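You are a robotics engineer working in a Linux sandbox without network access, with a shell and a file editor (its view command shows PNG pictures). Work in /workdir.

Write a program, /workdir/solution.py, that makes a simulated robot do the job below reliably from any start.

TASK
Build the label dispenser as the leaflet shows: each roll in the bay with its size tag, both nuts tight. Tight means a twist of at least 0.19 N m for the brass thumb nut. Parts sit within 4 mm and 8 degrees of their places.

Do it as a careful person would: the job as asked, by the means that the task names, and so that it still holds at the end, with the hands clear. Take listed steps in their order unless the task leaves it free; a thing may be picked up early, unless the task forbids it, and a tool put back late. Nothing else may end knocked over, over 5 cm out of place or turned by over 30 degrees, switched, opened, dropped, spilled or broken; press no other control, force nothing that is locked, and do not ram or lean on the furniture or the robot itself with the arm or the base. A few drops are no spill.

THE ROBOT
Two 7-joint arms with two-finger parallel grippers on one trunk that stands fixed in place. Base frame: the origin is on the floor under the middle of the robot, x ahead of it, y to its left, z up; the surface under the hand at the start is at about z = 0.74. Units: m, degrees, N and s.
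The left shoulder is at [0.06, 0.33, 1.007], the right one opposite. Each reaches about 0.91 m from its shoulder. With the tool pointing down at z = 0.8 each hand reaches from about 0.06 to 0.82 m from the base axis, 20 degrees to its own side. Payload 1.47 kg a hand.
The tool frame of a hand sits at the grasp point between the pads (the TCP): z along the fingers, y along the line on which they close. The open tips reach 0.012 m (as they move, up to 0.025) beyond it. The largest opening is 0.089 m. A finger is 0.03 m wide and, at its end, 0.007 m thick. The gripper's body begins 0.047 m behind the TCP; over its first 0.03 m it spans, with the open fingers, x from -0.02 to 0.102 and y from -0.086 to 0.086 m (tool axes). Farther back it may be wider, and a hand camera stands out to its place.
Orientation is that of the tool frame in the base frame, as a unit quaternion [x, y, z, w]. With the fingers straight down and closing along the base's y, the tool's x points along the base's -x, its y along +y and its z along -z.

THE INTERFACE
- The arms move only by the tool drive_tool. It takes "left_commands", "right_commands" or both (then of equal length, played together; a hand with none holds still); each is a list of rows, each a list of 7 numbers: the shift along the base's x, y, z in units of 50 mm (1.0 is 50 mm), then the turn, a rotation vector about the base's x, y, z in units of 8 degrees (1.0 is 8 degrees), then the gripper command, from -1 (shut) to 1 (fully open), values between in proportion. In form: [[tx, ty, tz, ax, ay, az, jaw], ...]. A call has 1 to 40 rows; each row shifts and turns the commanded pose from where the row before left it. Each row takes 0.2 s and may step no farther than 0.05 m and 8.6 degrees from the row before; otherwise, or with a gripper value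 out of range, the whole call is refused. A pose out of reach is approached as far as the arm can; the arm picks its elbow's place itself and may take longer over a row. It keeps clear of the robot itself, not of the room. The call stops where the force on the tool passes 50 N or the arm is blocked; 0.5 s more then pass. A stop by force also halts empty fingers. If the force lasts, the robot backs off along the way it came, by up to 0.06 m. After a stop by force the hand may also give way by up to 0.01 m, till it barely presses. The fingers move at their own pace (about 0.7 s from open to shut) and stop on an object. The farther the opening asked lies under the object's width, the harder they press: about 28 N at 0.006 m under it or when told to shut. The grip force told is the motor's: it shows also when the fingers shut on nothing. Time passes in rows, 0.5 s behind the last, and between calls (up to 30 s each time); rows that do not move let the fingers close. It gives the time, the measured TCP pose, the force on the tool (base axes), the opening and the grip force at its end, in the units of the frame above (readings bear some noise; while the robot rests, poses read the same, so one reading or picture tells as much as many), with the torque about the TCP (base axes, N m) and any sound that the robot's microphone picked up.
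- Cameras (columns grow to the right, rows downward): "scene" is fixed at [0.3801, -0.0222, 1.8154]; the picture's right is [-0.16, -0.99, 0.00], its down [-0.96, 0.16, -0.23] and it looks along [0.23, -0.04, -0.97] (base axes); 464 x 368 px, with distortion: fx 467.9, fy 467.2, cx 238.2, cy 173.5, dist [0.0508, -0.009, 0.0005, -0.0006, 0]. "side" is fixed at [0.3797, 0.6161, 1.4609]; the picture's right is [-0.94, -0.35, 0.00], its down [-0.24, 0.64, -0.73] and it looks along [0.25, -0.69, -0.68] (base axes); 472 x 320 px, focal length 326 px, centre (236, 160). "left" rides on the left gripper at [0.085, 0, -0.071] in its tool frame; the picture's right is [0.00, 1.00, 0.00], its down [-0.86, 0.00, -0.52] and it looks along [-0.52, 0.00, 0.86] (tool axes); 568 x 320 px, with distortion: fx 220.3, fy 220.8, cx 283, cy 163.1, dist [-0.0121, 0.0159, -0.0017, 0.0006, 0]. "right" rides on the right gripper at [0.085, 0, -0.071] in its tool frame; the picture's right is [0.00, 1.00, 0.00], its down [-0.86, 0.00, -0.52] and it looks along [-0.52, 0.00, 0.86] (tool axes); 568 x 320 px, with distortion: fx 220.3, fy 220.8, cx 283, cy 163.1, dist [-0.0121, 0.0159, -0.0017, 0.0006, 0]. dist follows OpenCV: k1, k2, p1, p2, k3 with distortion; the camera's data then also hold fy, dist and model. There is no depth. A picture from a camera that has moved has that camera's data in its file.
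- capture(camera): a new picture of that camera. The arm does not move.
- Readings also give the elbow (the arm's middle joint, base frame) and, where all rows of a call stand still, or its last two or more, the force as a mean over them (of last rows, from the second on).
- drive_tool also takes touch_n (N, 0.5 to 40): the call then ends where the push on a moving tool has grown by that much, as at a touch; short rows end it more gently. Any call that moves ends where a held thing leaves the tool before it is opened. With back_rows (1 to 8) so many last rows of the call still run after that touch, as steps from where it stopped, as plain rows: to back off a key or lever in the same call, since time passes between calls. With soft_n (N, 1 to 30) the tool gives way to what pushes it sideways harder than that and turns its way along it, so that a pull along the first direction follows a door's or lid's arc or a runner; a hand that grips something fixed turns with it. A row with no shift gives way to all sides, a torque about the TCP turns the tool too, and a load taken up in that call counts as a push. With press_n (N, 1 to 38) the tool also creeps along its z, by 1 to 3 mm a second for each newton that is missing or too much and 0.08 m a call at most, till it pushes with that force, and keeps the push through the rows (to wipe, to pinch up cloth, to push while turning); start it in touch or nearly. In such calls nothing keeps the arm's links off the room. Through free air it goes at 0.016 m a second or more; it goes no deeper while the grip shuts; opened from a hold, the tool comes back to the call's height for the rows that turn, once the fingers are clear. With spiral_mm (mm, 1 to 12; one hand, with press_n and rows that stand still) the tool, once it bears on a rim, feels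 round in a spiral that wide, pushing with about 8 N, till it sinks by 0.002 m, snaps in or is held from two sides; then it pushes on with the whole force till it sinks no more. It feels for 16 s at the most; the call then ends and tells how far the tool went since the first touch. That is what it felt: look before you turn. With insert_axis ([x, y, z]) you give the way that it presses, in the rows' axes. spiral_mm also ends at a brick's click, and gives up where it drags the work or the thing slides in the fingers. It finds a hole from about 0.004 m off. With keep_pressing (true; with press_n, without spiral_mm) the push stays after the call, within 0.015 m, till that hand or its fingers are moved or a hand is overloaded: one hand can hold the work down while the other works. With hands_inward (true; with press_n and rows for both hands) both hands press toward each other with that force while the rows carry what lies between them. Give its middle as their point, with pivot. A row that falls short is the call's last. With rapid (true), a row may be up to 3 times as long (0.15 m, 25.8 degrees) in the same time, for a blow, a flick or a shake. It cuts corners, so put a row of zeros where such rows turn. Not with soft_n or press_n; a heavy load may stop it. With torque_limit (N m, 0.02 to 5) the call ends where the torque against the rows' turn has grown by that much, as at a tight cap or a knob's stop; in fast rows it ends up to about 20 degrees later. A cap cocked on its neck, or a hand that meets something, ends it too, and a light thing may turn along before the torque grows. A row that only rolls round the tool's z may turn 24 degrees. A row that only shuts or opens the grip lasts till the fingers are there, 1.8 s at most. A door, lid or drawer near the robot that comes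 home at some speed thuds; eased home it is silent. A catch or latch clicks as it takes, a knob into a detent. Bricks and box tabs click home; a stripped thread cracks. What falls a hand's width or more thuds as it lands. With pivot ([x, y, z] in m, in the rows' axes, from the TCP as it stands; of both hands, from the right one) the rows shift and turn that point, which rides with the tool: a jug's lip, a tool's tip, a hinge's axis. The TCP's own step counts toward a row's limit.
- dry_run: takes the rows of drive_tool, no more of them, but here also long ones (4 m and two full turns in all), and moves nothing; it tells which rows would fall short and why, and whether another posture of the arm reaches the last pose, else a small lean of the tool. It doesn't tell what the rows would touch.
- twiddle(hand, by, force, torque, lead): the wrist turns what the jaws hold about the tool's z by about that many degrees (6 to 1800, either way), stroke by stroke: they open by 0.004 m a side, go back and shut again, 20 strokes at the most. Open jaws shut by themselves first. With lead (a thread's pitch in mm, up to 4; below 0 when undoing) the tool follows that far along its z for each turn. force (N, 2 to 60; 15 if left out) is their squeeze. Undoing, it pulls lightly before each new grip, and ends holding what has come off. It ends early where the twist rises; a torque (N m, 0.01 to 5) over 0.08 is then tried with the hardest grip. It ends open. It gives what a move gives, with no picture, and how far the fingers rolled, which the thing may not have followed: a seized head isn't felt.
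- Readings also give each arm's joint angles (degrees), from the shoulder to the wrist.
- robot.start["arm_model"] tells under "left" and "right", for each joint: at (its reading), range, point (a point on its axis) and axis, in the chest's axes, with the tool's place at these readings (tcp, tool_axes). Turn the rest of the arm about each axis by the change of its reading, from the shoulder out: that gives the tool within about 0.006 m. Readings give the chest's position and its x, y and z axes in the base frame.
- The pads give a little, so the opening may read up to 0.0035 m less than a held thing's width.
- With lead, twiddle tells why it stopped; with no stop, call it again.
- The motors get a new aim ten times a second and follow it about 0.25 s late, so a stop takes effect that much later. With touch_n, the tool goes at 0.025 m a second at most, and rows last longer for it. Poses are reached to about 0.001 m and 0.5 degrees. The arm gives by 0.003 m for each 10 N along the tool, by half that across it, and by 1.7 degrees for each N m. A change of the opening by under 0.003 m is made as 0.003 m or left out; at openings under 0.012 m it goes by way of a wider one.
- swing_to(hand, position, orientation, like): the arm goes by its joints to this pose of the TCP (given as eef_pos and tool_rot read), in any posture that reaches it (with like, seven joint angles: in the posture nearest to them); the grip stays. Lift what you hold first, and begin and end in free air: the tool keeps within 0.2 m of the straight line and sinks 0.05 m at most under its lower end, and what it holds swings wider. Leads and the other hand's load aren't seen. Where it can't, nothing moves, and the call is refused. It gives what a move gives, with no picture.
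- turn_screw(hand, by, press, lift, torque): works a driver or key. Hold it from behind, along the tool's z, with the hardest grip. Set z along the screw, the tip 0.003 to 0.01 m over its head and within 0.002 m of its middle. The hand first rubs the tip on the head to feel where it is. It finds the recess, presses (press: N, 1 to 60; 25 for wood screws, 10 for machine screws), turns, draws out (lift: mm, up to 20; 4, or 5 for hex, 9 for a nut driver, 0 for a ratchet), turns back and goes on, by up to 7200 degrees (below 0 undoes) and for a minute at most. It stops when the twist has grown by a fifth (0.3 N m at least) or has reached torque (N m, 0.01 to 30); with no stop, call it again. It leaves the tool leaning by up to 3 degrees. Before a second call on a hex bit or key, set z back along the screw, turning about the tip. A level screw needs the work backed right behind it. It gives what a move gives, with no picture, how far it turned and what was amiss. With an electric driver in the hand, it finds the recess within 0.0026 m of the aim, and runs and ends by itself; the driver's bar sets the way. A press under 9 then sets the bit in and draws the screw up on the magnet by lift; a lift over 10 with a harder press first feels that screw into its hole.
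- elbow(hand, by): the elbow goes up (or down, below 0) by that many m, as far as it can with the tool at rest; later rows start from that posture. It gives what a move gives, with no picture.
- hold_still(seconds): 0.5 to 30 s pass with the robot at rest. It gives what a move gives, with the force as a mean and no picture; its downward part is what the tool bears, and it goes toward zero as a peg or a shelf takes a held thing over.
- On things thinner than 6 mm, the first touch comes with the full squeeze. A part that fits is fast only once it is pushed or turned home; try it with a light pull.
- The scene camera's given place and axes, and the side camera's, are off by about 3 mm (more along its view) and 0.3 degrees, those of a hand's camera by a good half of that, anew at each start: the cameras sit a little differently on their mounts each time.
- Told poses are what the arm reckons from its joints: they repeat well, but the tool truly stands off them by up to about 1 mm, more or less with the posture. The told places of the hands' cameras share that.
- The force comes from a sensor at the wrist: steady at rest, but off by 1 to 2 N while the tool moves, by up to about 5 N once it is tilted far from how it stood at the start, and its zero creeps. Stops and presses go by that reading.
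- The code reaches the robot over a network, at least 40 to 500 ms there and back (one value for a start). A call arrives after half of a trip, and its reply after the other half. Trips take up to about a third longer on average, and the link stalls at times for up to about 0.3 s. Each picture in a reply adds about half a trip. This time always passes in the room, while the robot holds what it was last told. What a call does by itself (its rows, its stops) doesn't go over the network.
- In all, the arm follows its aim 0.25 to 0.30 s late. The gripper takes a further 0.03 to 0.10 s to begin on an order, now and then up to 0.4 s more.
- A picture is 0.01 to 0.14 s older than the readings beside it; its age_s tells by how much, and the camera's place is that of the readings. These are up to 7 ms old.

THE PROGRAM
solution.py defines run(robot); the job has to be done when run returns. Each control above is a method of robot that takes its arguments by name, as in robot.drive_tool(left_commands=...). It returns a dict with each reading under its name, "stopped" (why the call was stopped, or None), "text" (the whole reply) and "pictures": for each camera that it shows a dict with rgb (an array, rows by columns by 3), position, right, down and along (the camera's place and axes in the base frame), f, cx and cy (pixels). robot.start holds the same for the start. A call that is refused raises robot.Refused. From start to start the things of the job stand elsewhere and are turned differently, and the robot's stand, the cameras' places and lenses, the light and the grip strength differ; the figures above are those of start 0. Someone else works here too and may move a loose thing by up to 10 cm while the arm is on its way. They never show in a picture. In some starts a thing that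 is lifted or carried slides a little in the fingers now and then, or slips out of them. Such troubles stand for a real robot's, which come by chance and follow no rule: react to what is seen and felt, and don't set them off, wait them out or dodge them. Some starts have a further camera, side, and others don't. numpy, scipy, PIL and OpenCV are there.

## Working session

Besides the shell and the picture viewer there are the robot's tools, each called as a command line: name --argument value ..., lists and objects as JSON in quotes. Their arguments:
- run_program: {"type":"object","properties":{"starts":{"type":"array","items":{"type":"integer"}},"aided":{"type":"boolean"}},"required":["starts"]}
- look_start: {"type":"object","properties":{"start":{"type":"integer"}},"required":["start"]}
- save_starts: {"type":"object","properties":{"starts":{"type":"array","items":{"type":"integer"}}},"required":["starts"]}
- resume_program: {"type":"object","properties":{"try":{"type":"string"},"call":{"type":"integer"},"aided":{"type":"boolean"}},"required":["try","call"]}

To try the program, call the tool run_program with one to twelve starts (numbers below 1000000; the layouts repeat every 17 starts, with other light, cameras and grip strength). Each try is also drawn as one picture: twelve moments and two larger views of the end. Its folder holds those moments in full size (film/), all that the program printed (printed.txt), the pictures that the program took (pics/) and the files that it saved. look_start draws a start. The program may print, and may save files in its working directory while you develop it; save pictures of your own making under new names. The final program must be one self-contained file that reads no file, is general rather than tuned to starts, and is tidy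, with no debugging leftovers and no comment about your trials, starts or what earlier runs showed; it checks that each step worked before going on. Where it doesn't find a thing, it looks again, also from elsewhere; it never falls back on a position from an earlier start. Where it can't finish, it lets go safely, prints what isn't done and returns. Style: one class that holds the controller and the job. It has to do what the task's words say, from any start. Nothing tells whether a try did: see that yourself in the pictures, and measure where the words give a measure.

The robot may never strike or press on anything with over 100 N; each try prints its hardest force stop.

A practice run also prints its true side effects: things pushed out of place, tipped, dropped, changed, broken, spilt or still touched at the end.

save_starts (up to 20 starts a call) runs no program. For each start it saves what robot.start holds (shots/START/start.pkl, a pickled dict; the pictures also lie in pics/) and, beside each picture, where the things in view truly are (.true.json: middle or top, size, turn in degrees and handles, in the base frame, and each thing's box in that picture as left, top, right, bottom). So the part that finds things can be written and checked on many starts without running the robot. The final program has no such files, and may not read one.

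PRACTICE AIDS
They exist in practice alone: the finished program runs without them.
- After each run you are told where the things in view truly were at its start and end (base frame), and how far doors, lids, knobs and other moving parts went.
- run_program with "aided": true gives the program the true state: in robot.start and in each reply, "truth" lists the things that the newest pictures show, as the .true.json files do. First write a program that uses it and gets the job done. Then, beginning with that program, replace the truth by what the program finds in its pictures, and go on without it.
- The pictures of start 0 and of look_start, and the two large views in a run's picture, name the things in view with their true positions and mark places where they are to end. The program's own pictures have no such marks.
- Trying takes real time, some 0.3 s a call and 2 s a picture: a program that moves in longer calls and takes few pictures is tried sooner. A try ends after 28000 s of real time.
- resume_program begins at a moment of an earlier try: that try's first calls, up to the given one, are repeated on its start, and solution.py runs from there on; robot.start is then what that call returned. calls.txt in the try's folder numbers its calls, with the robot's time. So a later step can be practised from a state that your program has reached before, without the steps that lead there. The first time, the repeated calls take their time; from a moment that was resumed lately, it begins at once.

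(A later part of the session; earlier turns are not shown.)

```bash
cd /workdir && cat src/j_act.py
```

```text
    # ------------------------------------------------------------ finding a part again

    def outline(self, part):
        corners = part.kind.model.corners
        return apply(part.pose, corners[spread_out(corners, 8)])

    def close_views(self, part, count=2, earlier=()):
        """Pictures of a part from several sides."""
        hand, views = self.nearer_hand(part.pose[:3, 3]), []
        for _ in range(count):
            views.append(self.look_at(hand, self.outline(part), .135 + .5 * part.kind.model.radius, hiding=self.shapes([part]),
                                      earlier=[view.pose[:3, 3] for view in (*earlier, *views)]))
        return views

    def fit_closely(self, part, views):
        """Fits a part near its noted pose. One that is too small to tell from afar is tried in all ways to lie."""
        kind, guesses = part.kind, [part.pose]
        if kind.round and kind.model.radius < .02:
            place = self.fit_loose(part, views, part.pose).pose[:3, 3]
            guesses += [pose(place)] + [pose(place, turn(Z, yaw) @ kind.rests[1]) for yaw in range(0, 180, 20)]
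        return max((self.fit_loose(part, views, T) for T in guesses), key=lambda fit: fit.quality)

    def locate(self, part):
        """Looks closely at a part. If it is not where it was last seen, searches round that place and then the whole table."""
        views, near = [], None
        for attempt in range(6):
            if part.pose is not None:
                aim, close = part.pose, self.close_views(part, earlier=views[-2:])
                near = near or (np.r_[aim[:2, 3], self.table + .02], (.17, .17))
                views, fit = views[-6:] + close, self.fit_closely(part, close)
                if not beyond_doubt(fit) or part.seen is None or outline_gap(part.kind, fit.pose, part.seen) > .008:
                    found = self.search(part, close, (aim[:3, 3], (.17, .17)))
                    fit = found if found and found.quality > fit.quality - .1 * (not convincing(fit)) else fit
                    if part.kind.lettered:
                        fit = self.fit_loose(part, close, letter_up(part.kind, views, fit.pose, self.shapes([part])))
                if convincing(fit):
                    part.pose = fit.pose
                    if np.linalg.norm(gap(aim, fit.pose)[:3]) > .03:
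                        continue
                    if beyond_doubt(fit) or attempt > 2:
                        part.seen = fit.pose
                        return close
            if near and attempt in (0, 1, 3):
                area, views = near, views[-6:] + self.scan([near], .27, 3, views)
            else:
                area = self.work_area()[0], (.3, .65)
                views = self.scan(self.table_areas() + [(apply(self.base.pose, .02 * Z), (.1, .15))], .24, 2, views)
            fit = self.search(part, views, area)
            part.pose = fit.pose if fit else None
        raise Setback('the %s is nowhere to be seen' % part.kind.name)

    def review(self, part, views):
        """Makes sure that the loose parts round a part are still where they were."""
        for other in self.neighbours(part, part.pose[:3, 3], .1):
            fit = self.fit_loose(other, views, other.pose)
            if fit.seen > .9 and (not convincing(fit) or np.linalg.norm(gap(other.pose, fit.pose)[:3]) > .005):
                self.locate(other)

    # ------------------------------------------------------------ taking and leaving

    def feel(self, hand, target, force=4.5):
        """Goes straight to a pose by feel. Tells how far short of it the hand has touched something."""
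        way = (target - self.tool(hand))[:3, 3]
        last = shifted(target, -.006 * unit(way))
        if np.linalg.norm(way) < .009 or not self.drive(hand, last, step=.0035, wait=0, touch_n=force):
            self.drive(hand, target, step=.0015, wait=0, touch_n=force)
        return (target - self.tool(hand))[:3, 3] @ unit(way)

    def come_down(self, hand, target):
        """Goes exactly over a pose, then down to it by feel."""
        self.glide(hand, shifted(target, (self.tool(hand) - target)[2, 3] * Z), exact=True)
        return self.feel(hand, target)

    def rise(self, hand, height):
        """Draws a hand straight up, gently at first."""
        stopped = self.drive(hand, shifted(self.tool(hand), height * Z), step=.005, wait=0, touch_n=14)
        if stopped:
            raise Setback(stopped)

    def gripping(self, hand, width):
        return max(width - 5, 1.2) < self.opening(hand) < width + 2.5

    def check_hold(self, hand):
        part = self.held[hand]
        if not self.gripping(hand, part.width):
            raise Setback('the %s has slipped out of the fingers' % part.kind.name)

    def sight(self, part, take, views):
        """Corrects a stance by a last look from the hand that waits near the part. Gives the tool pose to go to."""
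        kind, view = part.kind, self.look(take.hand)
        fit = self.fit(part, views + [view], part.pose, loose_spread(kind))
        known = self.shapes([part]) + self.fixed_shapes()
        last = judge(kind, [view], fit.pose, known)
        if last.seen > .15 and last.quality < .15 or outline_gap(kind, fit.pose, part.pose) > .012:
            raise Setback('the %s has been moved' % kind.name)
        own = [dulled(view) if kind.glossy else view]
        across = (take.pose @ take.grip)[:3, 1]
        spread = [.4 * MM, .4 * MM, .4 * MM * abs(across[2]) + 1e-6] + [1e-6] * 3
        T = refine(kind, own, fit.pose, known, spread, reaches=((1.5, 1.2, 1, .8),)).pose
        T = shifted(fit.pose, across * np.clip(across @ (T - fit.pose)[:3, 3], -2 * MM, 2 * MM))
        take.pose = nearest_twin(kind, settled(kind, T), take.pose)
        return take.pose @ take.grip

    def clasp(self, part, take):
        """Shuts the fingers on a part, which from then on counts as held by them."""
        hand, hold = take.hand, inverse(take.grip)
        hold[[0, 2], 3] = (inverse(self.tool(hand)) @ take.pose)[[0, 2], 3]
        self.drive(hand, opening=0)
        if not self.gripping(hand, take.width):
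            self.failed.append(self.tool(hand))
            self.drive(hand, opening=take.opening)
            raise Setback('the fingers miss the %s' % part.kind.name)
        self.held = {hand: part, OTHER[hand]: None}
        part.hold, part.width = hold, take.width

    def pick(self, part, take, views):
        """Takes a part. Where the fingertips must come close to what it lies on, they feel for that first."""
        hand, back = take.hand, pose(-take.back * Z)
        self.travel(hand, take.pose @ take.grip @ back, down=False)
        self.drive(hand, opening=take.opening, wait=2)
        target = self.sight(part, take, views)
        short = self.come_down(hand, target @ back)
        if take.back and short < 2.5 * MM:
            short = self.feel(hand, target)
        if short < 2.5 * MM and headroom(self.ground(1, [part]), target[None], hand_model(take.width).fingers)[0] < 2 * MM:
            growth = max(fingertip(take.width) - fingertip(take.opening), 0) * MM
            if short < .5 * MM:
                self.feel(hand, target @ pose((growth + 2 * MM) * Z), 3)
            self.drive(hand, self.tool(hand) @ pose(-(growth + .3 * MM) * Z), step=.002)
            short = (target - self.tool(hand))[:3, 3] @ target[:3, 2]
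        if short > 2.5 * MM:
            self.failed.append(target)
            raise Setback('the fingers touch something on the way to the %s' % part.kind.name)
        self.clasp(part, take)
        self.rise(hand, .03)
        self.check_hold(hand)

    def pass_over(self, move):
        """Gives a held part to the other hand, in the air."""
        part, giver, hand = move.part, move.take.hand, move.leave.hand
        twin = inverse(move.meeting[0]) @ move.meeting[1]
        take = Record(**{**vars(move.leave), 'opening': max(move.leave.width + 12, 15)})

        def tool(back):
            return part.pose @ twin @ take.grip @ pose(-back * Z)

        self.travel(giver, move.meeting[0] @ move.take.grip)
        self.check_hold(giver)
        self.travel(hand, tool(STANDOFF))
        self.drive(hand, opening=take.opening, wait=2)
        try:
            for back in (.08, .04):
                self.glide(hand, tool(back))
                self.measure_hold(giver, HANDS)
                if not hands_clear(inverse(part.hold), part.width, twin @ take.grip, take.width, 0):
                    raise Setback('the %s has slid in the fingers' % part.kind.name)
            take.pose = part.pose @ twin
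            target = self.sight(part, take, self.steady_views([giver]))
            self.glide(hand, target @ pose(-.03 * Z), exact=True)
            if self.feel(hand, target, 3) > 2.5 * MM:
                raise Setback('the fingers touch something on the way to the %s' % part.kind.name)
            self.clasp(part, take)
            self.drive(giver, opening=min(move.take.width + 12, WIDEST), wait=2)
        finally:
            empty = giver if self.held[hand] else hand
            self.drive(empty, self.tool(empty) @ pose(-.12 * Z), step=.015)
        self.check_hold(hand)

    def drag(self, part):
        """Slides a part that no hand can get at into the open, with shut fingers pressed on it."""
        hand, tool, shift, spare = self.plan_drag(part)
        self.travel(hand, tool, down=False)
        self.drive(hand, opening=0)
        self.come_down(hand, shifted(tool, -.006 * Z))
        strokes = [(shift + spare, 16), (-spare, 6)] if spare.any() else [(shift, 16)]
        rows = [[0] * 6 + [-1]] * 4 + [[*(way / count / .05).tolist(), 0, 0, 0, -1] for way, count in strokes for _ in range(count)]
        self.note(self.robot.drive_tool(**{hand + '_commands': rows}, press_n=12 if spare.any() else 5, soft_n=10))
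        self.rise(hand, .04)
        part.pose = shifted(part.pose, shift)
        self.map_table(self.locate(part))

    def watch(self, hand):
        """Takes the free hand to where it sees the side of what a hand holds, or the nearer end of a long part.

        Tells which cameras see it now."""
        part, other = self.held[hand], OTHER[hand]
        points = self.outline(part)
        towards = points[:, 1] * np.sign(self.arms[other].points[0, 1])
        hiding = self.shapes() + [(self.hand(hand).whole, self.tool(hand), 0)]
        try:
            self.turn_to(other, points[towards > towards.max() - .12], .17, hiding=hiding, facing=self.tool(hand)[:3, 1])
        except Setback:
            return [hand]
        return HANDS

    def steady_views(self, cameras):
        """Pictures whose places are corrected by the base."""
        views = [self.look(camera) for camera in cameras]
        parts = [(p.kind.model, p.pose, 1.5 * MM) for p in self.parts if p.pose is not None]
        for view in views:
            anchor(view, self.base, parts)
        return views

    def measure_hold(self, hand, cameras):
        """Finds how a part really sits in the fingers. Tells how far that is from what was thought."""
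        self.check_hold(hand)
        part, tool, views = self.held[hand], self.tool(hand), self.steady_views(cameras)
        kind, frame = part.kind, tool[:3, :3]
        known = self.shapes() + self.fixed_shapes()
        views = [dulled(view) for view in views] if kind.glossy else views
        rock = .2 if part.width == kind.width else 2  # a part that is held by its edges can sit askew
        spread = np.array([1.5 * MM, .7 * MM, 1.5 * MM, rock * DEG, 1.5 * DEG, .2 * DEG])

        def better(best, T, shift, swing):
            T = shaken(kind, views, T, known, [shift * MM, 0, shift * MM, 0, swing * DEG, 0], self.rng, frame)
            fit = refine(kind, views, T, known, spread, frame)
            if kind.model.radius > .1:
                fit = refine(kind, views, slid(kind, views, fit.pose, known, 3 * shift * MM), known, spread, frame)
            return fit if fit.edges > best.edges + .04 / np.clip(fit.seen, .1, 1) and fit.colour > best.colour - .05 else best

        best = refine(kind, views, part.pose, known, spread * (1 if len(views) > 1 else .2), frame, ((2, 1.5, 1.2), (1, .8, .7)))
        for shift, swing in ((2, 2), (5, 5), (8, 14)):
            best = better(best, part.pose, shift, swing)
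        if best.edges < .65 or best.colour < .5:
            wide = np.array([.02, 0, .02, 0, min(40 * DEG, .03 / kind.model.radius), 0])
            guesses = scattered(part.pose[None], wide, 4000, self.rng, frame)
            for T in best_poses(kind, views, [open_pixels(view, []) for view in views], guesses, wide / 5, self.rng, 3, frame):
                best = better(best, T, 3, 3)
        if best.edges < .35:
            return 0
        error = gap(part.pose, best.pose)
        pitch = error[3:] @ frame[:, 1]
        if abs(pitch) * kind.model.radius < MM:
            error[3:] -= pitch * frame[:, 1]
        part.pose = nudged(part.pose, error)
        part.hold = inverse(tool) @ part.pose
        return np.linalg.norm(error[:3]) + np.linalg.norm(error[3:]) * kind.model.radius

    def let_go(self, hand, opening):
        part = self.held[hand]
        self.held[hand] = part.hold = None
        self.drive(hand, opening=opening, wait=2)

    def set_down(self, hand, stance):
        """Lowers a held part till it rests, and leaves it there."""
        part = self.held[hand]
        self.travel(hand, stance.pose @ inverse(part.hold), down=False)
        self.check_hold(hand)
        self.feel(hand, shifted(stance.pose, -.012 * Z) @ inverse(part.hold), 3.5)
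        self.let_go(hand, stance.opening)
        self.rise(hand, .03)

    def insert(self, hand, stance):
        """Lowers a held part into its seat and leaves it there. Tells which cameras see it."""
        part, goal = self.held[hand], stance.pose

        def tool(height):
            return shifted(goal, height * Z) @ inverse(part.hold)

        hover = part.kind.entry + .005
        self.travel(hand, tool(hover), down=False)
        self.check_hold(hand)
        if self.feel(hand, tool(hover + .004)) > 2 * MM:
            self.rise(hand, .02)
        cameras = self.watch(hand)
        for attempt, (along, across) in enumerate(((0, 0), (0, 0), (.6, .4), (-.6, -.4), (-.6, 1), (.6, -1), (0, 0))):
            for _ in range(3):
                change = self.measure_hold(hand, cameras)
                model = self.hand(hand)
                if headroom(self.ground(0), tool(0)[None], np.vstack([model.fingers, model.body]))[0] < -2.5 * MM:
                    raise Setback('the %s has slid too far in the fingers' % part.kind.name)
                self.glide(hand, tool(max(hover, part.pose[2, 3] - goal[2, 3])), exact=True, step=.01)
                if change < 2 * MM:
                    break
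            closing = unit(tool(0)[:3, 1] * [1, 1, 0])
            aside = (along * np.cross(closing, Z) + across * closing) * MM
            self.glide(hand, shifted(tool(hover), aside), exact=True, step=.01)
            if self.feel(hand, shifted(tool(-1.5 * MM), aside), 8 + attempt) < np.clip(part.kind.entry / 2, 4 * MM, (4 + 3 * attempt) * MM):
                self.let_go(hand, stance.opening)
                self.rise(hand, .04)
                return cameras
            self.check_hold(hand)
            self.rise(hand, goal[2, 3] + hover + .006 - part.pose[2, 3])
        raise Setback('the %s does not go into its seat' % part.kind.name)

    def carry(self, move, views):
        """Makes a planned move. A part that won't go where it should is put back where it came from."""
        try:
            self.pick(move.part, move.take, views)
            if move.meeting:
                self.pass_over(move)
            return (self.set_down if move.aside else self.insert)(move.leave.hand, move.leave)
        except Setback:
            if self.held[move.take.hand] and self.gripping(move.take.hand, move.part.width):
                self.set_down(move.take.hand, move.take)
            raise

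    def recover(self):
        """Opens the hands after a setback, low down if one still holds something, and draws them clear."""
        for hand, part in self.held.items():
            if part:
                if self.gripping(hand, part.width):
                    self.feel(hand, shifted(self.tool(hand), -.3 * Z))
                self.let_go(hand, min(max(part.width + 12, 20), WIDEST))
                part.pose = shifted(part.pose, (self.table + .025 - part.pose[2, 3]) * Z)
            if not self.in_free_air(hand, self.tool(hand)[None])[0]:
                self.drive(hand, shifted(self.tool(hand), .05 * Z), step=.01)
```

```bash
cd /workdir && cat src/k_job.py src/x_job.py src/z_dev.py mkresume.py
```

```text
    # ------------------------------------------------------------ the job

    def persist(self, step, *arguments, tries=8):
        """Does a step, starting it afresh after each setback."""
        for attempt in range(tries):
            try:
                return step(*arguments)
            except Setback as reason:
                print('Setback: %s.' % reason)
                self.recover()
                if attempt == tries - 1:
                    raise

    def sits(self, part, views, place):
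        """Whether the pictures show a part in its place. Notes its pose if they show it at all."""
        kind = part.kind
        place = nearest_twin(kind, place, part.pose)
        spread = np.array([MM] * 3 + [min(4 * DEG, 1.5 * MM / kind.model.radius)] * 3)
        fit = refine(kind, [dulled(view) if kind.glossy else view for view in views], place,
                     self.shapes([part]) + self.fixed_shapes(), spread / 2, reaches=((1.5, 1.2, 1), (.8, .7)))
        fit = max(fit, self.fit(part, views, place, spread), key=lambda other: other.edges + .06 * (other is fit))
        if not convincing(fit):
            return False
        part.pose = fit.pose
        error = gap(nearest_twin(kind, place, fit.pose), fit.pose)
        if kind.model.radius > .1:  # a slender part's turn about itself hardly shows
            error[3:] = np.cross(error[3:], place[:3, :3] @ kind.length)
        return np.linalg.norm(error[:3]) < 3.2 * MM and np.linalg.norm(error[3:]) < min(6 * DEG, 5 * MM / kind.model.radius)

    def place(self, part):
        """Gets a part into its seat, in as many moves as that takes."""
        goal = shifted(self.seat(part), part.kind.drop * part.kind.threaded * Z)
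        for _ in range(7):
            views = self.locate(part)
            if np.linalg.norm(gap(part.pose, goal)[:3]) < .01 and self.sits(part, views, goal):
                return
            self.review(part, views)
            move = self.next_move(part)
            if not move or move.cost > 9 and self.rng.random() < .5:
                self.drag(part)
                continue
            cameras = self.carry(move, views if move.part is part else self.locate(move.part))
            if not move.aside and self.sits(part, self.steady_views(cameras), goal):
                return
        raise Setback('the %s does not stay in its seat' % part.kind.name)

    def tighten(self, nut):
        """Runs a nut down its stud and tries its twist."""
        seat, width = self.seat(nut), nut.kind.width
        hand = self.nearer_hand(seat[:3, 3])
        centre = np.r_[seat[:2, 3], np.clip(nut.pose[2, 3], seat[2, 3], seat[2, 3] + nut.kind.drop)]
        tools = np.array([pose(centre + (fingertip(width) - 1) * MM * Z, self.base.pose[:3, :3] @ downward(yaw))
                          for yaw in range(0, 360, 15)])
        self.clear_sweep(nut, tools)
        self.park(OTHER[hand])
        joints, reached = postures(self.arms[hand], tools[::12])
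        start = tools[::12][(np.abs(joints[:, 6]) + 999 * ~reached).argmin()]
        self.travel(hand, start, down=False)
        self.drive(hand, opening=width + 12, wait=2)
        if self.come_down(hand, start) > 2.5 * MM:
            raise Setback('the fingers touch something on the way to the nut')
        for _ in range(5):
            reply = self.note(self.robot.twiddle(hand=hand, by=1080, force=15, torque=TWIST, lead=PITCH))
            if 'twist' in (reply['stopped'] or '') or self.tool(hand)[2, 3] < start[2, 3] - nut.kind.drop - 2 * MM:
                break
        self.glide(hand, shifted(self.tool(hand), (start - self.tool(hand))[:3, 3] * [1, 1, 0]), step=.002)
        self.drive(hand, opening=0)
        rows = [[0, 0, 0, 0, 0, -1 / 8, -1]] * 25
        tight = self.gripping(hand, width) and 'torque' in (self.note(self.robot.drive_tool(
            **{hand + '_commands': rows}, torque_limit=.85 * TWIST))['stopped'] or '')
        self.drive(hand, opening=width + 12, wait=2)
        self.rise(hand, .04)
        nut.pose = seat
        if not self.sits(nut, self.close_views(nut), seat):
            self.locate(nut)
            raise Setback('the nut is not down on the strips')
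        if not tight:
            raise Setback('the nut is not tight yet')

    def clear_sweep(self, nut, tools):
        """Takes rolls away that the hand would meet as it turns through some poses."""
        model = hand_model(nut.kind.width + 14)
        for other in self.neighbours(nut, tools[0, :3, 3], .11):
            ground = np.zeros(MAP_SIZE, np.float32)
            stamp(ground, other.kind.model, other.pose)
            if headroom(widened(ground, 5), tools, np.vstack([model.fingers, model.body])).min() < .012:
                views = self.locate(other)
                move = self.make_room(other, tools[0, :3, 3])
                if move:
                    self.carry(move, views)
                    self.locate(other)

    def build(self):
        """Puts in what is still missing, in the leaflet's order."""
        for part in self.parts:
            if not part.done:
                self.persist(self.place, part)
                if part.kind.threaded:
                    self.persist(self.tighten, part, tries=4)
                part.pose[2, 3], part.done = self.seat(part)[2, 3], True

    def inspect(self):
        """Looks once more at the tags and rolls, which nothing holds down."""
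        views = self.scan([(apply(self.base.pose, [-.02, y, .04]), (.08, .07)) for y in (-.07, .07)], .22, 3)
        for part in self.parts:
            if part.kind.name.endswith(('tag', 'roll')):
                part.done = self.sits(part, views, self.seat(part))

    def work(self):
        try:
            self.persist(self.survey, tries=3)
            self.build()
            self.inspect()
            self.build()
        except Setback:
            pass
        for hand in HANDS:
            try:
                self.persist(self.park, hand, tries=2)
            except Setback:
                print('The %s hand could not be taken aside.' % hand)
        left = [part.kind.name for part in self.parts if not part.done]
        print('Not done: %s.' % ', '.join(left) if left else 'The dispenser is built.')


def run(robot):
    Assembler(robot).work()


# ---- dev only
import pickle as _pk, time as _tm, traceback as _tb, copy as _cp
_RESUME=None; _shots=[]; _log=open('log.txt','w'); _calls=[0]; _A=[None]; _snaps=[]
np.set_printoptions(suppress=True,precision=1,linewidth=200)
def LOG(*a): print('c%-4d p%-3d t%4.0f cpu%4.0f'%(_calls[0],len(_shots),_A[0].state['time_s'] if _A[0] else 0,_tm.process_time()),*a,file=_log,flush=True)
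def _g(A,B):
    e=gap(A,B); return '%s mm %s deg'%(e[:3]*1000,e[3:]/DEG)
def _f(f): return 'e%.2f c%.2f s%.1f'%(f.edges,f.colour,f.seen)
class _Robot:
    def __init__(s,r): s.r=r; s.start=r.start; s.Refused=r.Refused
    def __getattr__(s,n):
        def f(**k):
            _calls[0]+=1
            try: x=getattr(s.r,n)(**k)
            except s.r.Refused as e: LOG('   REFUSED',n,e,k.get('position'),k.get('like'),'from',k.get('hand') and _A[0].joints(k['hand'])); raise
            if 'truth' in x: _last['truth']=x['truth']
            if x.get('stopped') and 'changed by as' not in x['stopped'] or n=='twiddle':
                h=k.get('hand') or ('left' if 'left_commands' in k else 'right')
                LOG('     stop',n,h,str(x['stopped'])[:70],'z%.1f'%(x[h+'_eef_pos'][2]*1000-740),'F',np.array(x[h+'_wrist_force']),'T',x[h+'_torque'],'w%.1f'%(x[h+'_opening']*1000))
                if n=='twiddle': LOG('        ',[l for l in x['text'].split('\n') if 'roll' in l or 'turn' in l][:2])
            return x
        return f
_mv=make_view
def make_view(picture,cast=(0,0)):
    v=_mv(picture,cast); v.picture=picture; return v
def _wrap(name,after=None,before=None):
    old=getattr(Assembler,name)
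    def f(self,*a,**k):
        b=before(self,*a,**k) if before else None
        r=old(self,*a,**k)
        if after: after(self,r,b,*a,**k)
        return r
    setattr(Assembler,name,f)
def _snap(self):
    return dict(base=self.base.pose,table=self.table,mount=dict(self.mount),drift=dict(self.drift),cast=dict(self.cast),lens=self.lens,jaw=dict(self.jaw),parts=[(p.pose,p.hold,p.done) for p in self.parts],held={h:p and [q is p for q in self.parts].index(True) for h,p in self.held.items()},call=_calls[0],misreadings={h:v[-15:] for h,v in self.misreadings.items()})
def _look(self,v,b,camera):
    v.index=len(_shots); pic=dict(v.picture); del v.picture; pic['rgb']=cv2.imencode('.png',np.asarray(pic['rgb'],np.uint8))[1]
    _shots.append(dict(pic,truth=_last.get('truth'),cam=camera,cast=self.cast[camera],snap=_snap(self),tools={h:self.tool(h) for h in HANDS},joints={h:self.joints(h) for h in HANDS},openings={h:self.opening(h) for h in HANDS}))
_wrap('look',_look)
_wrap('calibrate',lambda s,r,b,*a: LOG('base',s.base.pose[:3,3]*1000,'%.2f'%(gap(np.eye(4),s.base.pose)[5]/DEG),[(s.drift[h]*1000,_g(np.eye(4),s.mount[h])) for h in HANDS]))
_wrap('search',lambda s,r,b,p,v,*a,**k: (not r or len(a)) and LOG('  search',p.kind.name,len(v),r and _f(r),r and r.pose[:3,3]*1000,r and r.pose[2,:3]*10))
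_wrap('survey',lambda s,r,b: LOG('survey done',len(s.lying())))
def _place(s,p):
    LOG('=====',[q is p for q in s.parts].index(True),p.kind.name); _snaps.append(dict(_snap(s),wood=s.wood.copy(),bare=s.bare.copy()))
_wrap('place',None,_place)
_wrap('fit_closely',lambda s,r,b,p,v: LOG('  locate',p.kind.name,_f(r),r.pose[:3,3]*1000,'axis',r.pose[:3,2]*10,'moved %.1f'%(outline_gap(p.kind,r.pose,p.pose)*1000)))
def _show(m):
    if not m: return 'NONE'
    t,l=m.take,m.leave
    s='%s %s %.1f w%d o%d back%d tilt %d/%d at %s'%(m.part.kind.name,t.hand,m.cost,t.width,t.opening,t.back*1000,angle((t.pose@t.grip)[:3,2],-Z),angle((l.pose@l.grip)[:3,2],-Z),((t.grip[:3,3]+t.grip[:3,2]*fingertip(t.width)*MM)*1000).round())
    if m.meeting: s+=' PASS w%d at %s %s'%(l.width,((l.grip[:3,3]+l.grip[:3,2]*fingertip(l.width)*MM)*1000).round(),(m.meeting[0][:3,3]*1000).round())
    if m.aside: s+=' ASIDE %s'%(l.pose[:3,3]*1000).round()
    return s
_wrap('next_move',lambda s,m,b,p: LOG('  plan',_show(m)))
_wrap('plan_drag',lambda s,r,b,p: LOG('  drag',r[0],r[1][:3,3]*1000,r[2]*1000,r[3]*1000))
_wrap('pass_over',lambda s,r,b,m: LOG('  passed'))
_last={}; _fits=[]
_j=judge
def judge(*a):
    _last['fit']=_j(*a); _fits[:]=_fits[-20:]+[_last['fit']]; return _last['fit']
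_wrap('sight',lambda s,r,b,p,t,v: LOG('  sight',_f(_last['fit']),_g(b,t.pose)),lambda s,p,t,v: t.pose)
_wrap('clasp',lambda s,r,b,p,t: LOG('  clasped w%.1f'%s.opening(t.hand),'off %.1f'%((inverse(t.pose@t.grip)@s.tool(t.hand))[2,3]*1000)))
_wrap('watch',lambda s,r,b,h: len(r)<2 and LOG('  NO WATCHER'))
_wrap('measure_hold',lambda s,r,b,h,c: LOG('  hold %.1f'%(r*1000),_f(max(_fits[-14:],key=lambda f:-np.linalg.norm(gap(f.pose,s.held[h].pose)*[1,1,1,.02,.02,.02]))),_g(b,s.held[h].pose)),lambda s,h,c: s.held[h].pose)
_wrap('feel',lambda s,r,b,h,*a: r>.001 and LOG('   short %.1f'%(r*1000),'F',np.array(s.state[h+'_wrist_force'])))
_wrap('sits',lambda s,r,b,p,v,T: LOG('  sits',r,_f(_last['fit']),_g(nearest_twin(p.kind,T,p.pose),p.pose)))
_wrap('recover',None,lambda s: LOG('  SETBACK',_tb.format_exc().strip().split('\n')[-1],'|',_f(_last['fit']) if _last else ''))
_DROP=[lambda part: False]; _rng=np.random.default_rng()
_swing=Assembler.swing
def swing(self,hand,target,joints):
    p=self.held[hand]
    if p and _DROP[0](p):
        j0=self.joints(hand); f=_rng.uniform(.1,.85); j=[j0+(joints-j0)*k for k in (f,min(f+.25,1))]; T=forward(self.arms[hand],np.array(j))[0]
        _swing(self,hand,T[0],j[0]); self.drive(hand,T[1],opening=min(p.width+16,89),wait=0,step=.03); self.drive(hand,wait=3)
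        LOG('  INJECTED DROP',p.kind.name,'f%.2f'%f,p.pose[:3,3]*1000); raise Setback('injected drop')
    return _swing(self,hand,target,joints)
Assembler.swing=swing
def run(robot):
    r=_Robot(robot); t0=_tm.time()
    if _RESUME:
        import base64,zlib
        r.start,n=_pk.loads(zlib.decompress(base64.b64decode(_RESUME)))
    a=_A[0]=Assembler(r)
    if _RESUME:
        a.base.pose,a.table,a.mount,a.drift,a.cast,a.jaw,a.wood,a.bare=(n[k] for k in 'base table mount drift cast jaw wood bare'.split())
        if a.wood.shape[0]>225: a.wood,a.bare=(np.ascontiguousarray(w[25:250,20:395]) for w in (a.wood,a.bare))
        a.misreadings=n.get('misreadings',a.misreadings)
        for p,x in zip(a.parts,n['parts']): p.pose,p.hold,p.done=x; p.seen=p.pose; p.width=p.kind.width
        a.held={h:None if k is None else a.parts[k] for h,k in n['held'].items()}
        a.map_table([]); a.survey=lambda: None; _calls[0]=n['call']
        a.note(r.hold_still(seconds=.5))
    try:
        try: _dev(a)
        except Exception: LOG(_tb.format_exc()); print('CRASH')
    finally:
        LOG('end wall %.0f'%(_tm.time()-t0))
        _pk.dump({k:v for k,v in r.start.items()},open('start.pkl','wb')); _pk.dump(_shots,open('shots.pkl','wb')); _pk.dump(_snaps+[dict(_snap(a),wood=a.wood,bare=a.bare)],open('snaps.pkl','wb'))
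def _dev(a): a.work()
"""usage: mkresume.py RUN (part index | pNN picture index) [extra dev file]; builds solution.py for resume_program"""
import sys,pickle,base64,zlib,glob,subprocess,re,numpy as np
run=glob.glob('runs/%s*'%sys.argv[1])[0]; w=sys.argv[2]
start=pickle.load(open(run+'/start.pkl','rb')); snaps=pickle.load(open(run+'/snaps.pkl','rb'))
for p in start['pictures'].values(): p['rgb']=None
if w[0]=='p':
    d=pickle.load(open(run+'/shots.pkl','rb'))[int(w[1:])]; snap=dict(snaps[-1],**d['snap']); snap['call']=d['snap']['call']
else:
    snap=[s for s in snaps if [x[2] for x in s['parts']].count(True)==int(w)][0]
refused=sum(1 for l in open(run+'/log.txt') if 'REFUSED' in l and int(l.split()[0][1:])<=snap['call'])
subprocess.run('./build.sh')
blob=base64.b64encode(zlib.compress(pickle.dumps((start,snap)))).decode()
with open('solution.py','a') as f:
    f.write('\n_RESUME=%r\n'%blob)
    if len(sys.argv)>3: f.write(open(sys.argv[3]).read())
print(run,'call',snap['call']-refused)
```

run_program --starts '[113,109,106,111,137,138]'

```text
start 113: the program ran to its end; ended at 1459 s after 788 calls; force stops 0; side effects: none; picture: runs/022_start113/film.png
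truly, at the start (base frame, m): dispenser base middle [0.6, 0.0, 0.762], turned -90.0 degrees; notched cheek middle [0.485, -0.2, 0.775], turned -90.0 degrees; notched cheek middle [0.485, -0.245, 0.775], turned -90.0 degrees; roll divider middle [0.635, -0.2, 0.775], turned -90.0 degrees; roll divider middle [0.635, -0.245, 0.775], turned -90.0 degrees; roll divider middle [0.635, -0.29, 0.775], turned -90.0 degrees; bed roller middle [0.56, -0.345, 0.764], turned 0.0 degrees; bed roller middle [0.56, -0.395, 0.764], turned 0.0 degrees; small size roll middle [0.57, 0.35, 0.78], turned -90.0 degrees; small size tag middle [0.485, 0.263, 0.764], turned -90.0 degrees; medium size roll middle [0.694, 0.436, 0.783], turned 83.0 degrees; medium size tag middle [0.485, 0.391, 0.764], turned -90.0 degrees; large size roll middle [0.57, 0.24, 0.784], turned -90.0 degrees; large size tag middle [0.485, 0.199, 0.764], turned -90.0 degrees; extra large size roll middle [0.675, 0.35, 0.782], turned -90.0 degrees; extra large size tag middle [0.485, 0.327, 0.764], turned -90.0 degrees
truly, at the end (base frame, m): dispenser base middle [0.6, 0.0, 0.762], turned -90.0 degrees; notched cheek middle [0.633, 0.134, 0.775], turned -90.0 degrees; notched cheek middle [0.634, -0.134, 0.775], turned -90.0 degrees; roll divider middle [0.633, 0.068, 0.775], turned -90.0 degrees; roll divider middle [0.633, -0.067, 0.775], turned -90.0 degrees; roll divider middle [0.633, 0.0, 0.775], turned -90.0 degrees; bed roller middle [0.658, 0.001, 0.77], turned 90.0 degrees; bed roller middle [0.609, -0.002, 0.77], turned 90.0 degrees; small size roll middle [0.633, 0.1, 0.801], turned -90.0 degrees; small size tag middle [0.514, 0.1, 0.764], turned -90.0 degrees; medium size roll middle [0.633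, 0.033, 0.808], turned -90.0 degrees; medium size tag middle [0.514, 0.034, 0.764], turned -90.0 degrees; large size roll middle [0.633, -0.034, 0.806], turned -90.0 degrees; large size tag middle [0.514, -0.033, 0.764], turned -90.0 degrees; extra large size roll middle [0.633, -0.1, 0.803], turned -90.0 degrees; extra large size tag middle [0.514, -0.101, 0.764], turned -90.0 degrees
The dispenser is built.

start 109: the program ran to its end; ended at 1687 s after 762 calls; force stops 0; side effects: none; picture: runs/022_start109/film.png
truly, at the start (base frame, m): dispenser base middle [0.6, 0.0, 0.762], turned -90.0 degrees; notched cheek middle [0.485, -0.2, 0.775], turned -90.0 degrees; notched cheek middle [0.485, -0.245, 0.775], turned -90.0 degrees; roll divider middle [0.635, -0.2, 0.775], turned -90.0 degrees; roll divider middle [0.635, -0.245, 0.775], turned -90.0 degrees; roll divider middle [0.635, -0.29, 0.775], turned -90.0 degrees; bed roller middle [0.56, -0.345, 0.764], turned 0.0 degrees; bed roller middle [0.56, -0.395, 0.764], turned 0.0 degrees; small size roll middle [0.57, 0.35, 0.78], turned -90.0 degrees; small size tag middle [0.485, 0.263, 0.764], turned -90.0 degrees; medium size roll middle [0.675, 0.24, 0.786], turned -90.0 degrees; medium size tag middle [0.485, 0.391, 0.764], turned -90.0 degrees; large size roll middle [0.57, 0.24, 0.784], turned -90.0 degrees; large size tag middle [0.485, 0.199, 0.764], turned -90.0 degrees; extra large size roll middle [0.675, 0.35, 0.782], turned -90.0 degrees; extra large size tag middle [0.485, 0.327, 0.764], turned -90.0 degrees
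truly, at the end (base frame, m): dispenser base middle [0.6, 0.0, 0.762], turned -90.0 degrees; notched cheek middle [0.633, 0.134, 0.775], turned -90.0 degrees; notched cheek middle [0.633, -0.134, 0.775], turned -90.0 degrees; roll divider middle [0.634, 0.067, 0.775], turned -90.0 degrees; roll divider middle [0.632, -0.067, 0.775], turned -90.0 degrees; roll divider middle [0.633, 0.0, 0.775], turned -90.0 degrees; bed roller middle [0.658, 0.0, 0.77], turned 90.0 degrees; bed roller middle [0.608, -0.002, 0.77], turned 90.0 degrees; small size roll middle [0.633, 0.1, 0.801], turned -90.0 degrees; small size tag middle [0.514, 0.101, 0.764], turned -90.0 degrees; medium size roll middle [0.633, 0.032, 0.808], turned -90.0 degrees; medium size tag middle [0.514, 0.034, 0.764], turned -90.0 degrees; large size roll middle [0.633, -0.034, 0.806], turned -90.0 degrees; large size tag middle [0.514, -0.034, 0.764], turned -90.0 degrees; extra large size roll middle [0.633, -0.1, 0.803], turned -90.0 degrees; extra large size tag middle [0.514, -0.101, 0.764], turned -90.0 degrees
The dispenser is built.

start 106: the program ran to its end; ended at 935 s after 501 calls; force stops 1, the hardest at 61 N; side effects: none; picture: runs/022_start106/film.png
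truly, at the start (base frame, m): dispenser base middle [0.6, 0.0, 0.762], turned -90.0 degrees; notched cheek middle [0.463, -0.203, 0.775], turned -90.0 degrees; notched cheek middle [0.463, -0.248, 0.775], turned -90.0 degrees; roll divider middle [0.613, -0.203, 0.775], turned -90.0 degrees; roll divider middle [0.613, -0.248, 0.775], turned -90.0 degrees; roll divider middle [0.613, -0.293, 0.775], turned -90.0 degrees; bed roller middle [0.538, -0.348, 0.764], turned 0.0 degrees; bed roller middle [0.539, -0.398, 0.764], turned 0.0 degrees; small size roll middle [0.57, 0.35, 0.78], turned -90.0 degrees; small size tag middle [0.485, 0.263, 0.764], turned -90.0 degrees; medium size roll middle [0.675, 0.24, 0.786], turned -90.0 degrees; medium size tag middle [0.485, 0.391, 0.764], turned -90.0 degrees; large size roll middle [0.57, 0.24, 0.784], turned -90.0 degrees; large size tag middle [0.485, 0.199, 0.764], turned -90.0 degrees; extra large size roll middle [0.676, 0.331, 0.782], turned 87.0 degrees; extra large size tag middle [0.485, 0.327, 0.764], turned -90.0 degrees
truly, at the end (base frame, m): dispenser base middle [0.602, 0.001, 0.762], turned -91.0 degrees; notched cheek middle [0.633, -0.133, 0.775], turned -91.0 degrees; notched cheek middle [0.639, 0.134, 0.775], turned -91.0 degrees; roll divider middle [0.636, 0.067, 0.775], turned -91.0 degrees; roll divider middle [0.634, -0.067, 0.775], turned -91.0 degrees; roll divider middle [0.635, 0.0, 0.775], turned -91.0 degrees; bed roller middle [0.659, 0.0, 0.77], turned 89.0 degrees; bed roller middle [0.611, 0.0, 0.77], turned 89.0 degrees; small size roll middle [0.57, 0.35, 0.78], turned -90.0 degrees; small size tag middle [0.485, 0.263, 0.764], turned -90.0 degrees; medium size roll middle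 [0.675, 0.24, 0.786], turned -90.0 degrees; medium size tag middle [0.485, 0.391, 0.764], turned -90.0 degrees; large size roll middle [0.57, 0.24, 0.784], turned -90.0 degrees; large size tag middle [0.485, 0.199, 0.764], turned -90.0 degrees; extra large size roll middle [0.676, 0.331, 0.782], turned 87.0 degrees; extra large size tag middle [0.485, 0.327, 0.764], turned -90.0 degrees
Setback: the nut is not down on the strips.
Setback: the nut is not down on the strips.
Setback: the nut is not down on the strips.
Setback: the nut is not down on the strips.
Not done: nut, nut, XL tag, L tag, M tag, S tag, XL roll, L roll, M roll, S roll.

start 111: the program ran to its end; ended at 1978 s after 926 calls; force stops 0; side effects: none; picture: runs/022_start111/film.png
truly, at the start (base frame, m): dispenser base middle [0.65, -0.1, 0.762], turned -90.0 degrees; notched cheek middle [0.535, -0.3, 0.775], turned -90.0 degrees; notched cheek middle [0.535, -0.345, 0.775], turned -90.0 degrees; roll divider middle [0.685, -0.3, 0.775], turned -90.0 degrees; roll divider middle [0.685, -0.345, 0.775], turned -90.0 degrees; roll divider middle [0.685, -0.39, 0.775], turned -90.0 degrees; bed roller middle [0.61, -0.445, 0.764], turned 0.0 degrees; bed roller middle [0.61, -0.495, 0.764], turned 0.0 degrees; small size roll middle [0.62, 0.25, 0.78], turned -90.0 degrees; small size tag middle [0.535, 0.163, 0.764], turned -90.0 degrees; medium size roll middle [0.725, 0.14, 0.786], turned -90.0 degrees; medium size tag middle [0.535, 0.291, 0.764], turned -90.0 degrees; large size roll middle [0.62, 0.14, 0.784], turned -90.0 degrees; large size tag middle [0.535, 0.099, 0.764], turned -90.0 degrees; extra large size roll middle [0.725, 0.25, 0.782], turned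 -90.0 degrees; extra large size tag middle [0.535, 0.227, 0.764], turned -90.0 degrees
truly, at the end (base frame, m): dispenser base middle [0.65, -0.1, 0.762], turned -90.0 degrees; notched cheek middle [0.683, -0.234, 0.775], turned -90.0 degrees; notched cheek middle [0.683, 0.034, 0.775], turned -90.0 degrees; roll divider middle [0.683, -0.033, 0.775], turned -90.0 degrees; roll divider middle [0.684, -0.1, 0.775], turned -90.0 degrees; roll divider middle [0.684, -0.167, 0.775], turned -90.0 degrees; bed roller middle [0.708, -0.099, 0.77], turned 90.0 degrees; bed roller middle [0.659, -0.1, 0.77], turned 90.0 degrees; small size roll middle [0.683, 0.0, 0.801], turned -90.0 degrees; small size tag middle [0.564, 0.001, 0.764], turned -90.0 degrees; medium size roll middle [0.683, -0.067, 0.808], turned -90.0 degrees; medium size tag middle [0.564, -0.066, 0.764], turned -90.0 degrees; large size roll middle [0.683, -0.134, 0.806], turned -90.0 degrees; large size tag middle [0.564, -0.133, 0.764], turned -90.0 degrees; extra large size roll middle [0.683, -0.201, 0.803], turned -90.0 degrees; extra large size tag middle [0.564, -0.2, 0.764], turned -90.0 degrees
Setback: the divider has slipped out of the fingers.
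Setback: the nut is not tight yet.
Setback: there is no free way for the left hand.
Setback: there is no free way for the left hand.
Setback: stopped (left hand): the held thing left the tool; the commanded pose is now the measured one.
The dispenser is built.

start 137: the program ran to its end; ended at 1746 s after 878 calls; force stops 1, the hardest at 110 N; side effects: none; picture: runs/022_start137/film.png
truly, at the start (base frame, m): dispenser base middle [0.6, -0.15, 0.762], turned -90.0 degrees; notched cheek middle [0.485, -0.35, 0.775], turned -90.0 degrees; notched cheek middle [0.485, -0.395, 0.775], turned -90.0 degrees; roll divider middle [0.635, -0.35, 0.775], turned -90.0 degrees; roll divider middle [0.635, -0.395, 0.775], turned -90.0 degrees; roll divider middle [0.635, -0.44, 0.775], turned -90.0 degrees; bed roller middle [0.56, -0.495, 0.764], turned 0.0 degrees; bed roller middle [0.56, -0.545, 0.764], turned 0.0 degrees; small size roll middle [0.57, 0.2, 0.78], turned -90.0 degrees; small size tag middle [0.485, 0.113, 0.764], turned -90.0 degrees; medium size roll middle [0.675, 0.09, 0.786], turned -90.0 degrees; medium size tag middle [0.485, 0.241, 0.764], turned -90.0 degrees; large size roll middle [0.57, 0.09, 0.784], turned -90.0 degrees; large size tag middle [0.485, 0.049, 0.764], turned -90.0 degrees; extra large size roll middle [0.675, 0.2, 0.782], turned -90.0 degrees; extra large size tag middle [0.485, 0.177, 0.764], turned -90.0 degrees
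truly, at the end (base frame, m): dispenser base middle [0.601, -0.15, 0.762], turned -90.0 degrees; notched cheek middle [0.635, -0.284, 0.775], turned -90.0 degrees; notched cheek middle [0.633, -0.016, 0.775], turned -90.0 degrees; roll divider middle [0.634, -0.083, 0.775], turned -89.0 degrees; roll divider middle [0.634, -0.217, 0.775], turned -90.0 degrees; roll divider middle [0.634, -0.15, 0.775], turned -90.0 degrees; bed roller middle [0.658, -0.15, 0.77], turned 90.0 degrees; bed roller middle [0.609, -0.15, 0.77], turned 90.0 degrees; small size roll middle [0.633, -0.049, 0.801], turned -90.0 degrees; small size tag middle [0.514, -0.049, 0.764], turned -90.0 degrees; medium size roll middle [0.633, -0.117, 0.808], turned -90.0 degrees; medium size tag middle [0.515, -0.117, 0.764], turned -90.0 degrees; large size roll middle [0.634, -0.184, 0.806], turned 90.0 degrees; large size tag middle [0.515, -0.184, 0.764], turned -90.0 degrees; extra large size roll middle [0.634, -0.251, 0.803], turned -90.0 degrees; extra large size tag middle [0.515, -0.251, 0.764], turned -90.0 degrees
Setback: the nut is not tight yet.
The dispenser is built.

start 138: the program ran to its end; ended at 1588 s after 867 calls; force stops 0; side effects: none; picture: runs/022_start138/film.png
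truly, at the start (base frame, m): dispenser base middle [0.65, -0.05, 0.762], turned -90.0 degrees; notched cheek middle [0.535, -0.25, 0.775], turned -90.0 degrees; notched cheek middle [0.535, -0.295, 0.775], turned -90.0 degrees; roll divider middle [0.685, -0.25, 0.775], turned -90.0 degrees; roll divider middle [0.685, -0.295, 0.775], turned -90.0 degrees; roll divider middle [0.685, -0.34, 0.775], turned -90.0 degrees; bed roller middle [0.61, -0.395, 0.764], turned 0.0 degrees; bed roller middle [0.61, -0.445, 0.764], turned 0.0 degrees; small size roll middle [0.62, 0.3, 0.78], turned -90.0 degrees; small size tag middle [0.535, 0.213, 0.764], turned -90.0 degrees; medium size roll middle [0.725, 0.19, 0.786], turned -90.0 degrees; medium size tag middle [0.535, 0.341, 0.764], turned -90.0 degrees; large size roll middle [0.62, 0.19, 0.784], turned -90.0 degrees; large size tag middle [0.535, 0.149, 0.764], turned -90.0 degrees; extra large size roll middle [0.725, 0.3, 0.782], turned -90.0 degrees; extra large size tag middle [0.535, 0.277, 0.764], turned -90.0 degrees
truly, at the end (base frame, m): dispenser base middle [0.65, -0.05, 0.762], turned -90.0 degrees; notched cheek middle [0.683, -0.184, 0.775], turned -90.0 degrees; notched cheek middle [0.682, 0.084, 0.775], turned -90.0 degrees; roll divider middle [0.684, 0.017, 0.775], turned -90.0 degrees; roll divider middle [0.683, -0.117, 0.775], turned -90.0 degrees; roll divider middle [0.683, -0.05, 0.775], turned -90.0 degrees; bed roller middle [0.658, -0.051, 0.77], turned 90.0 degrees; bed roller middle [0.707, -0.05, 0.77], turned 90.0 degrees; small size roll middle [0.683, 0.05, 0.801], turned -90.0 degrees; small size tag middle [0.564, 0.051, 0.764], turned -90.0 degrees; medium size roll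 middle [0.683, -0.017, 0.808], turned -90.0 degrees; medium size tag middle [0.564, -0.016, 0.764], turned -90.0 degrees; large size roll middle [0.683, -0.083, 0.806], turned -90.0 degrees; large size tag middle [0.564, -0.083, 0.764], turned -89.0 degrees; extra large size roll middle [0.683, -0.15, 0.803], turned -90.0 degrees; extra large size tag middle [0.564, -0.15, 0.764], turned -90.0 degrees
Setback: stopped in row 4 (left hand): the held thing left the tool; the commanded pose is now the measured one.
Setback: the S roll has slipped out of the fingers.
The dispenser is built.
```

```bash
cd /workdir && grep -n -A60 "===== 7 " runs/022_start106/log.txt | cut -c1-200 | head -120
```

```text
62:c283  p68  t 447 cpu  95 ===== 7 silver strip
63-c288  p70  t 458 cpu  96   locate silver strip e0.88 c0.72 s1.4 [410.6  -0.  758.3] axis [ 0. -0. 10.] moved 2.0
64-c288  p70  t 458 cpu  97   plan silver strip left 2.1 w18 o30 back0 tilt 0/0 at [ 0.  0. -7.]
65-c291  p71  t 464 cpu  97   sight e0.94 c0.64 s0.4 [-0.7  0.1 -0.2] mm [-0. -0.  0.] deg
66-c297  p71  t 472 cpu  97   clasped w18.0 off 0.6
67-c307  p73  t 487 cpu  98   hold 2.4 e0.87 c0.63 s0.8 [-0.3  0.8 -0.1] mm [ 0.4 -0.3 -0.1] deg
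68-c310  p75  t 489 cpu  99   hold 1.4 e0.89 c0.61 s0.8 [ 0.   0.3 -0. ] mm [ 0.  -0.4  0. ] deg
69-c316  p75  t 496 cpu  99    short 25.7 F [-0.2  0.5 -0.5]
70-c319  p77  t 498 cpu  99   hold 1.3 e0.91 c0.62 s0.8 [-0.1 -0.1 -0.1] mm [ 0.  -0.4 -0. ] deg
71-c326  p77  t 507 cpu  99    short 1.9 F [-1.5  1.6  2.6]
72-c330  p79  t 511 cpu 100   sits True e0.94 c0.85 s1.2 [ 0.7 -0.3  0.5] mm [ 0.1 -0.8 -0. ] deg
73-c330  p79  t 511 cpu 100 ===== 8 red strip
74-c338  p81  t 522 cpu 100   locate red strip e0.84 c0.99 s1.4 [459.4   0.7 757.8] axis [ 0.  0. 10.] moved 1.8
75-c338  p81  t 522 cpu 101   plan red strip left 0.3 w18 o30 back0 tilt 0/0 at [0. 0. 5.]
76-c341  p82  t 526 cpu 101   sight e0.96 c0.99 s0.4 [ 0.3 -0.  -0. ] mm [-0. -0. -0.] deg
77-c345  p82  t 532 cpu 101   clasped w18.0 off -0.1
78-c354  p84  t 545 cpu 102   hold 2.1 e0.84 c0.99 s0.8 [-0.1  1.2 -0.4] mm [ 0.  -0.3 -0.1] deg
79-c359  p86  t 549 cpu 103   hold 2.3 e0.83 c0.99 s0.8 [ 0.2 -1.8 -0.2] mm [-0.  -0.2 -0. ] deg
80-c364  p88  t 553 cpu 103   hold 1.8 e0.85 c0.99 s0.8 [-0.5  1.1  0.5] mm [ 0.  -0.2  0. ] deg
81-c374  p90  t 565 cpu 104   sits True e0.91 c0.99 s1.2 [ 0.1 -0.4 -0.1] mm [-0.  -0.4 -0.2] deg
82-c374  p90  t 565 cpu 104 ===== 9 nut
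83-c381  p92  t 574 cpu 107   locate nut e0.78 c0.96 s1.1 [427.3 210.6 756.1] axis [-0.5  0.5 10. ] moved 1.2
84-c381  p92  t 574 cpu 109   plan nut left 0.1 w26 o38 back0 tilt 0/0 at [ 0.  0. -2.]
85-c384  p93  t 582 cpu 109   sight e0.80 c0.98 s0.5 [-0.2 -0.5  0.1] mm [ 0.  0. -0.] deg
86-c390  p93  t 593 cpu 109   clasped w24.9 off -0.2
87-c398  p95  t 604 cpu 110   hold 0.8 e0.82 c0.91 s0.7 [ 0.2 -0.3  0.7] mm [-0.  0. -0.] deg
88-c404  p95  t 612 cpu 110    short 1.6 F [-0.8  0.4  0.3]
89-c408  p97  t 616 cpu 110   sits True e0.81 c0.88 s1.2 [ 0.5 -0.2  0.5] mm [ 0.6  1.  -0. ] deg
90-c417  p97  t 631 cpu 110      stop twiddle left None z64.6 F [-0.3 -0.2 -0.1] T [0.05, -0.05, 0.0] w38.7
91-c417  p97  t 631 cpu 110          ['fingers rolled: 1080.0']
92-c418  p97  t 694 cpu 110      stop twiddle left None z61.2 F [-0.3  0.1 -0.1] T [0.01, -0.05, 0.01] w38.7
93-c418  p97  t 694 cpu 110          ['fingers rolled: 930.0']
94-c425  p97  t 769 cpu 110      stop swing_to left stopped (left hand): the force on the tool passed its limit at 61 N (t z68.5 F [-3.4 -2.1  1.3] T [-0.19, 0.11, -0.02] w43.2
95-c433  p99  t 781 cpu 111   sits False e0.78 c0.91 s1.1 [5.4 1.6 0.8] mm [-0.2 -3.2  0. ] deg
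96-c437  p101 t 785 cpu 113   locate nut e0.80 c0.83 s1.2 [547.9 142.5 779.3] axis [-0.1 -0.4 10. ] moved 1.5
97-c437  p101 t 785 cpu 116   search nut 2 e0.81 c0.83 s1.2 [547.9 142.6 779.3] [-0.1 -0.3 10. ]
98-c437  p101 t 785 cpu 116   SETBACK <run_path>.Setback: the nut is not down on the strips | e0.51 c0.81 s1.5
99-c443  p101 t 799 cpu 116      stop twiddle left the twist at the wrist rose to the torque asked for z64.8 F [-0.1  0.  -0.2] T [0.02, -0.01, 0.0] w39.3
100-c443  p101 t 799 cpu 116          ['fingers rolled: 183.0']
101-c446  p101 t 827 cpu 116      stop drive_tool left stopped in row 3 (left hand): the torque grew by the amount asked; the z65.0 F [ 0.3 -0.3  0. ] T [0.01, -0.06, 0.03] w24.9
102-c454  p103 t 839 cpu 116   sits False e0.83 c0.86 s1.0 [4.7 1.6 0.6] mm [-2.6  1.2 -0. ] deg
103-c458  p105 t 843 cpu 119   locate nut e0.80 c0.82 s1.1 [547.6 142.3 778.8] axis [ 0.1  0.2 10. ] moved 0.9
104-c458  p105 t 843 cpu 119   SETBACK <run_path>.Setback: the nut is not down on the strips | e0.45 c0.85 s1.2
105-c464  p105 t 855 cpu 120      stop twiddle left the twist at the wrist rose to the torque asked for z63.9 F [-0.2  0.2 -0.1] T [-0.01, -0.03, 0.0] w38.1
106-c464  p105 t 855 cpu 120          ['fingers rolled: 52.0']
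107-c467  p105 t 873 cpu 120      stop drive_tool left stopped in row 2 (left hand): the torque grew by the amount asked; the z63.6 F [ 0.   1.1 -0.1] T [0.03, -0.03, -0.01] w24.9
108-c475  p107 t 883 cpu 120   sits False e0.72 c0.91 s1.1 [4.4 1.3 0.3] mm [-3.6 -1.4 -0. ] deg
109-c479  p109 t 887 cpu 123   locate nut e0.74 c0.88 s1.1 [547.9 142.3 779. ] axis [-0.8  0.2 10. ] moved 1.7
110-c479  p109 t 887 cpu 123   SETBACK <run_path>.Setback: the nut is not down on the strips | e0.49 c0.79 s1.2
111-c485  p109 t 898 cpu 123      stop twiddle left the twist at the wrist rose to the torque asked for z64.6 F [-0.2  0.  -0.5] T [0.01, -0.03, -0.01] w38.1
112-c485  p109 t 898 cpu 123          ['fingers rolled: 52.0']
113-c488  p109 t 915 cpu 123      stop drive_tool left stopped in row 3 (left hand): the torque grew by the amount asked; the z64.5 F [ 0.2  0.9 -0.4] T [0.15, -0.03, 0.07] w24.9
114-c496  p111 t 926 cpu 123   sits False e0.71 c0.91 s1.1 [4.6 1.2 0.3] mm [-3.7 -2.1 -0. ] deg
115-c500  p113 t 929 cpu 126   locate nut e0.73 c0.88 s1.1 [548.  142.4 778.8] axis [-0.9  0.1 10. ] moved 1.8
116-c500  p113 t 929 cpu 126   SETBACK <run_path>.Setback: the nut is not down on the strips | e0.48 c0.86 s1.5
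117-c501  p113 t 935 cpu 126 end wall 1328
```

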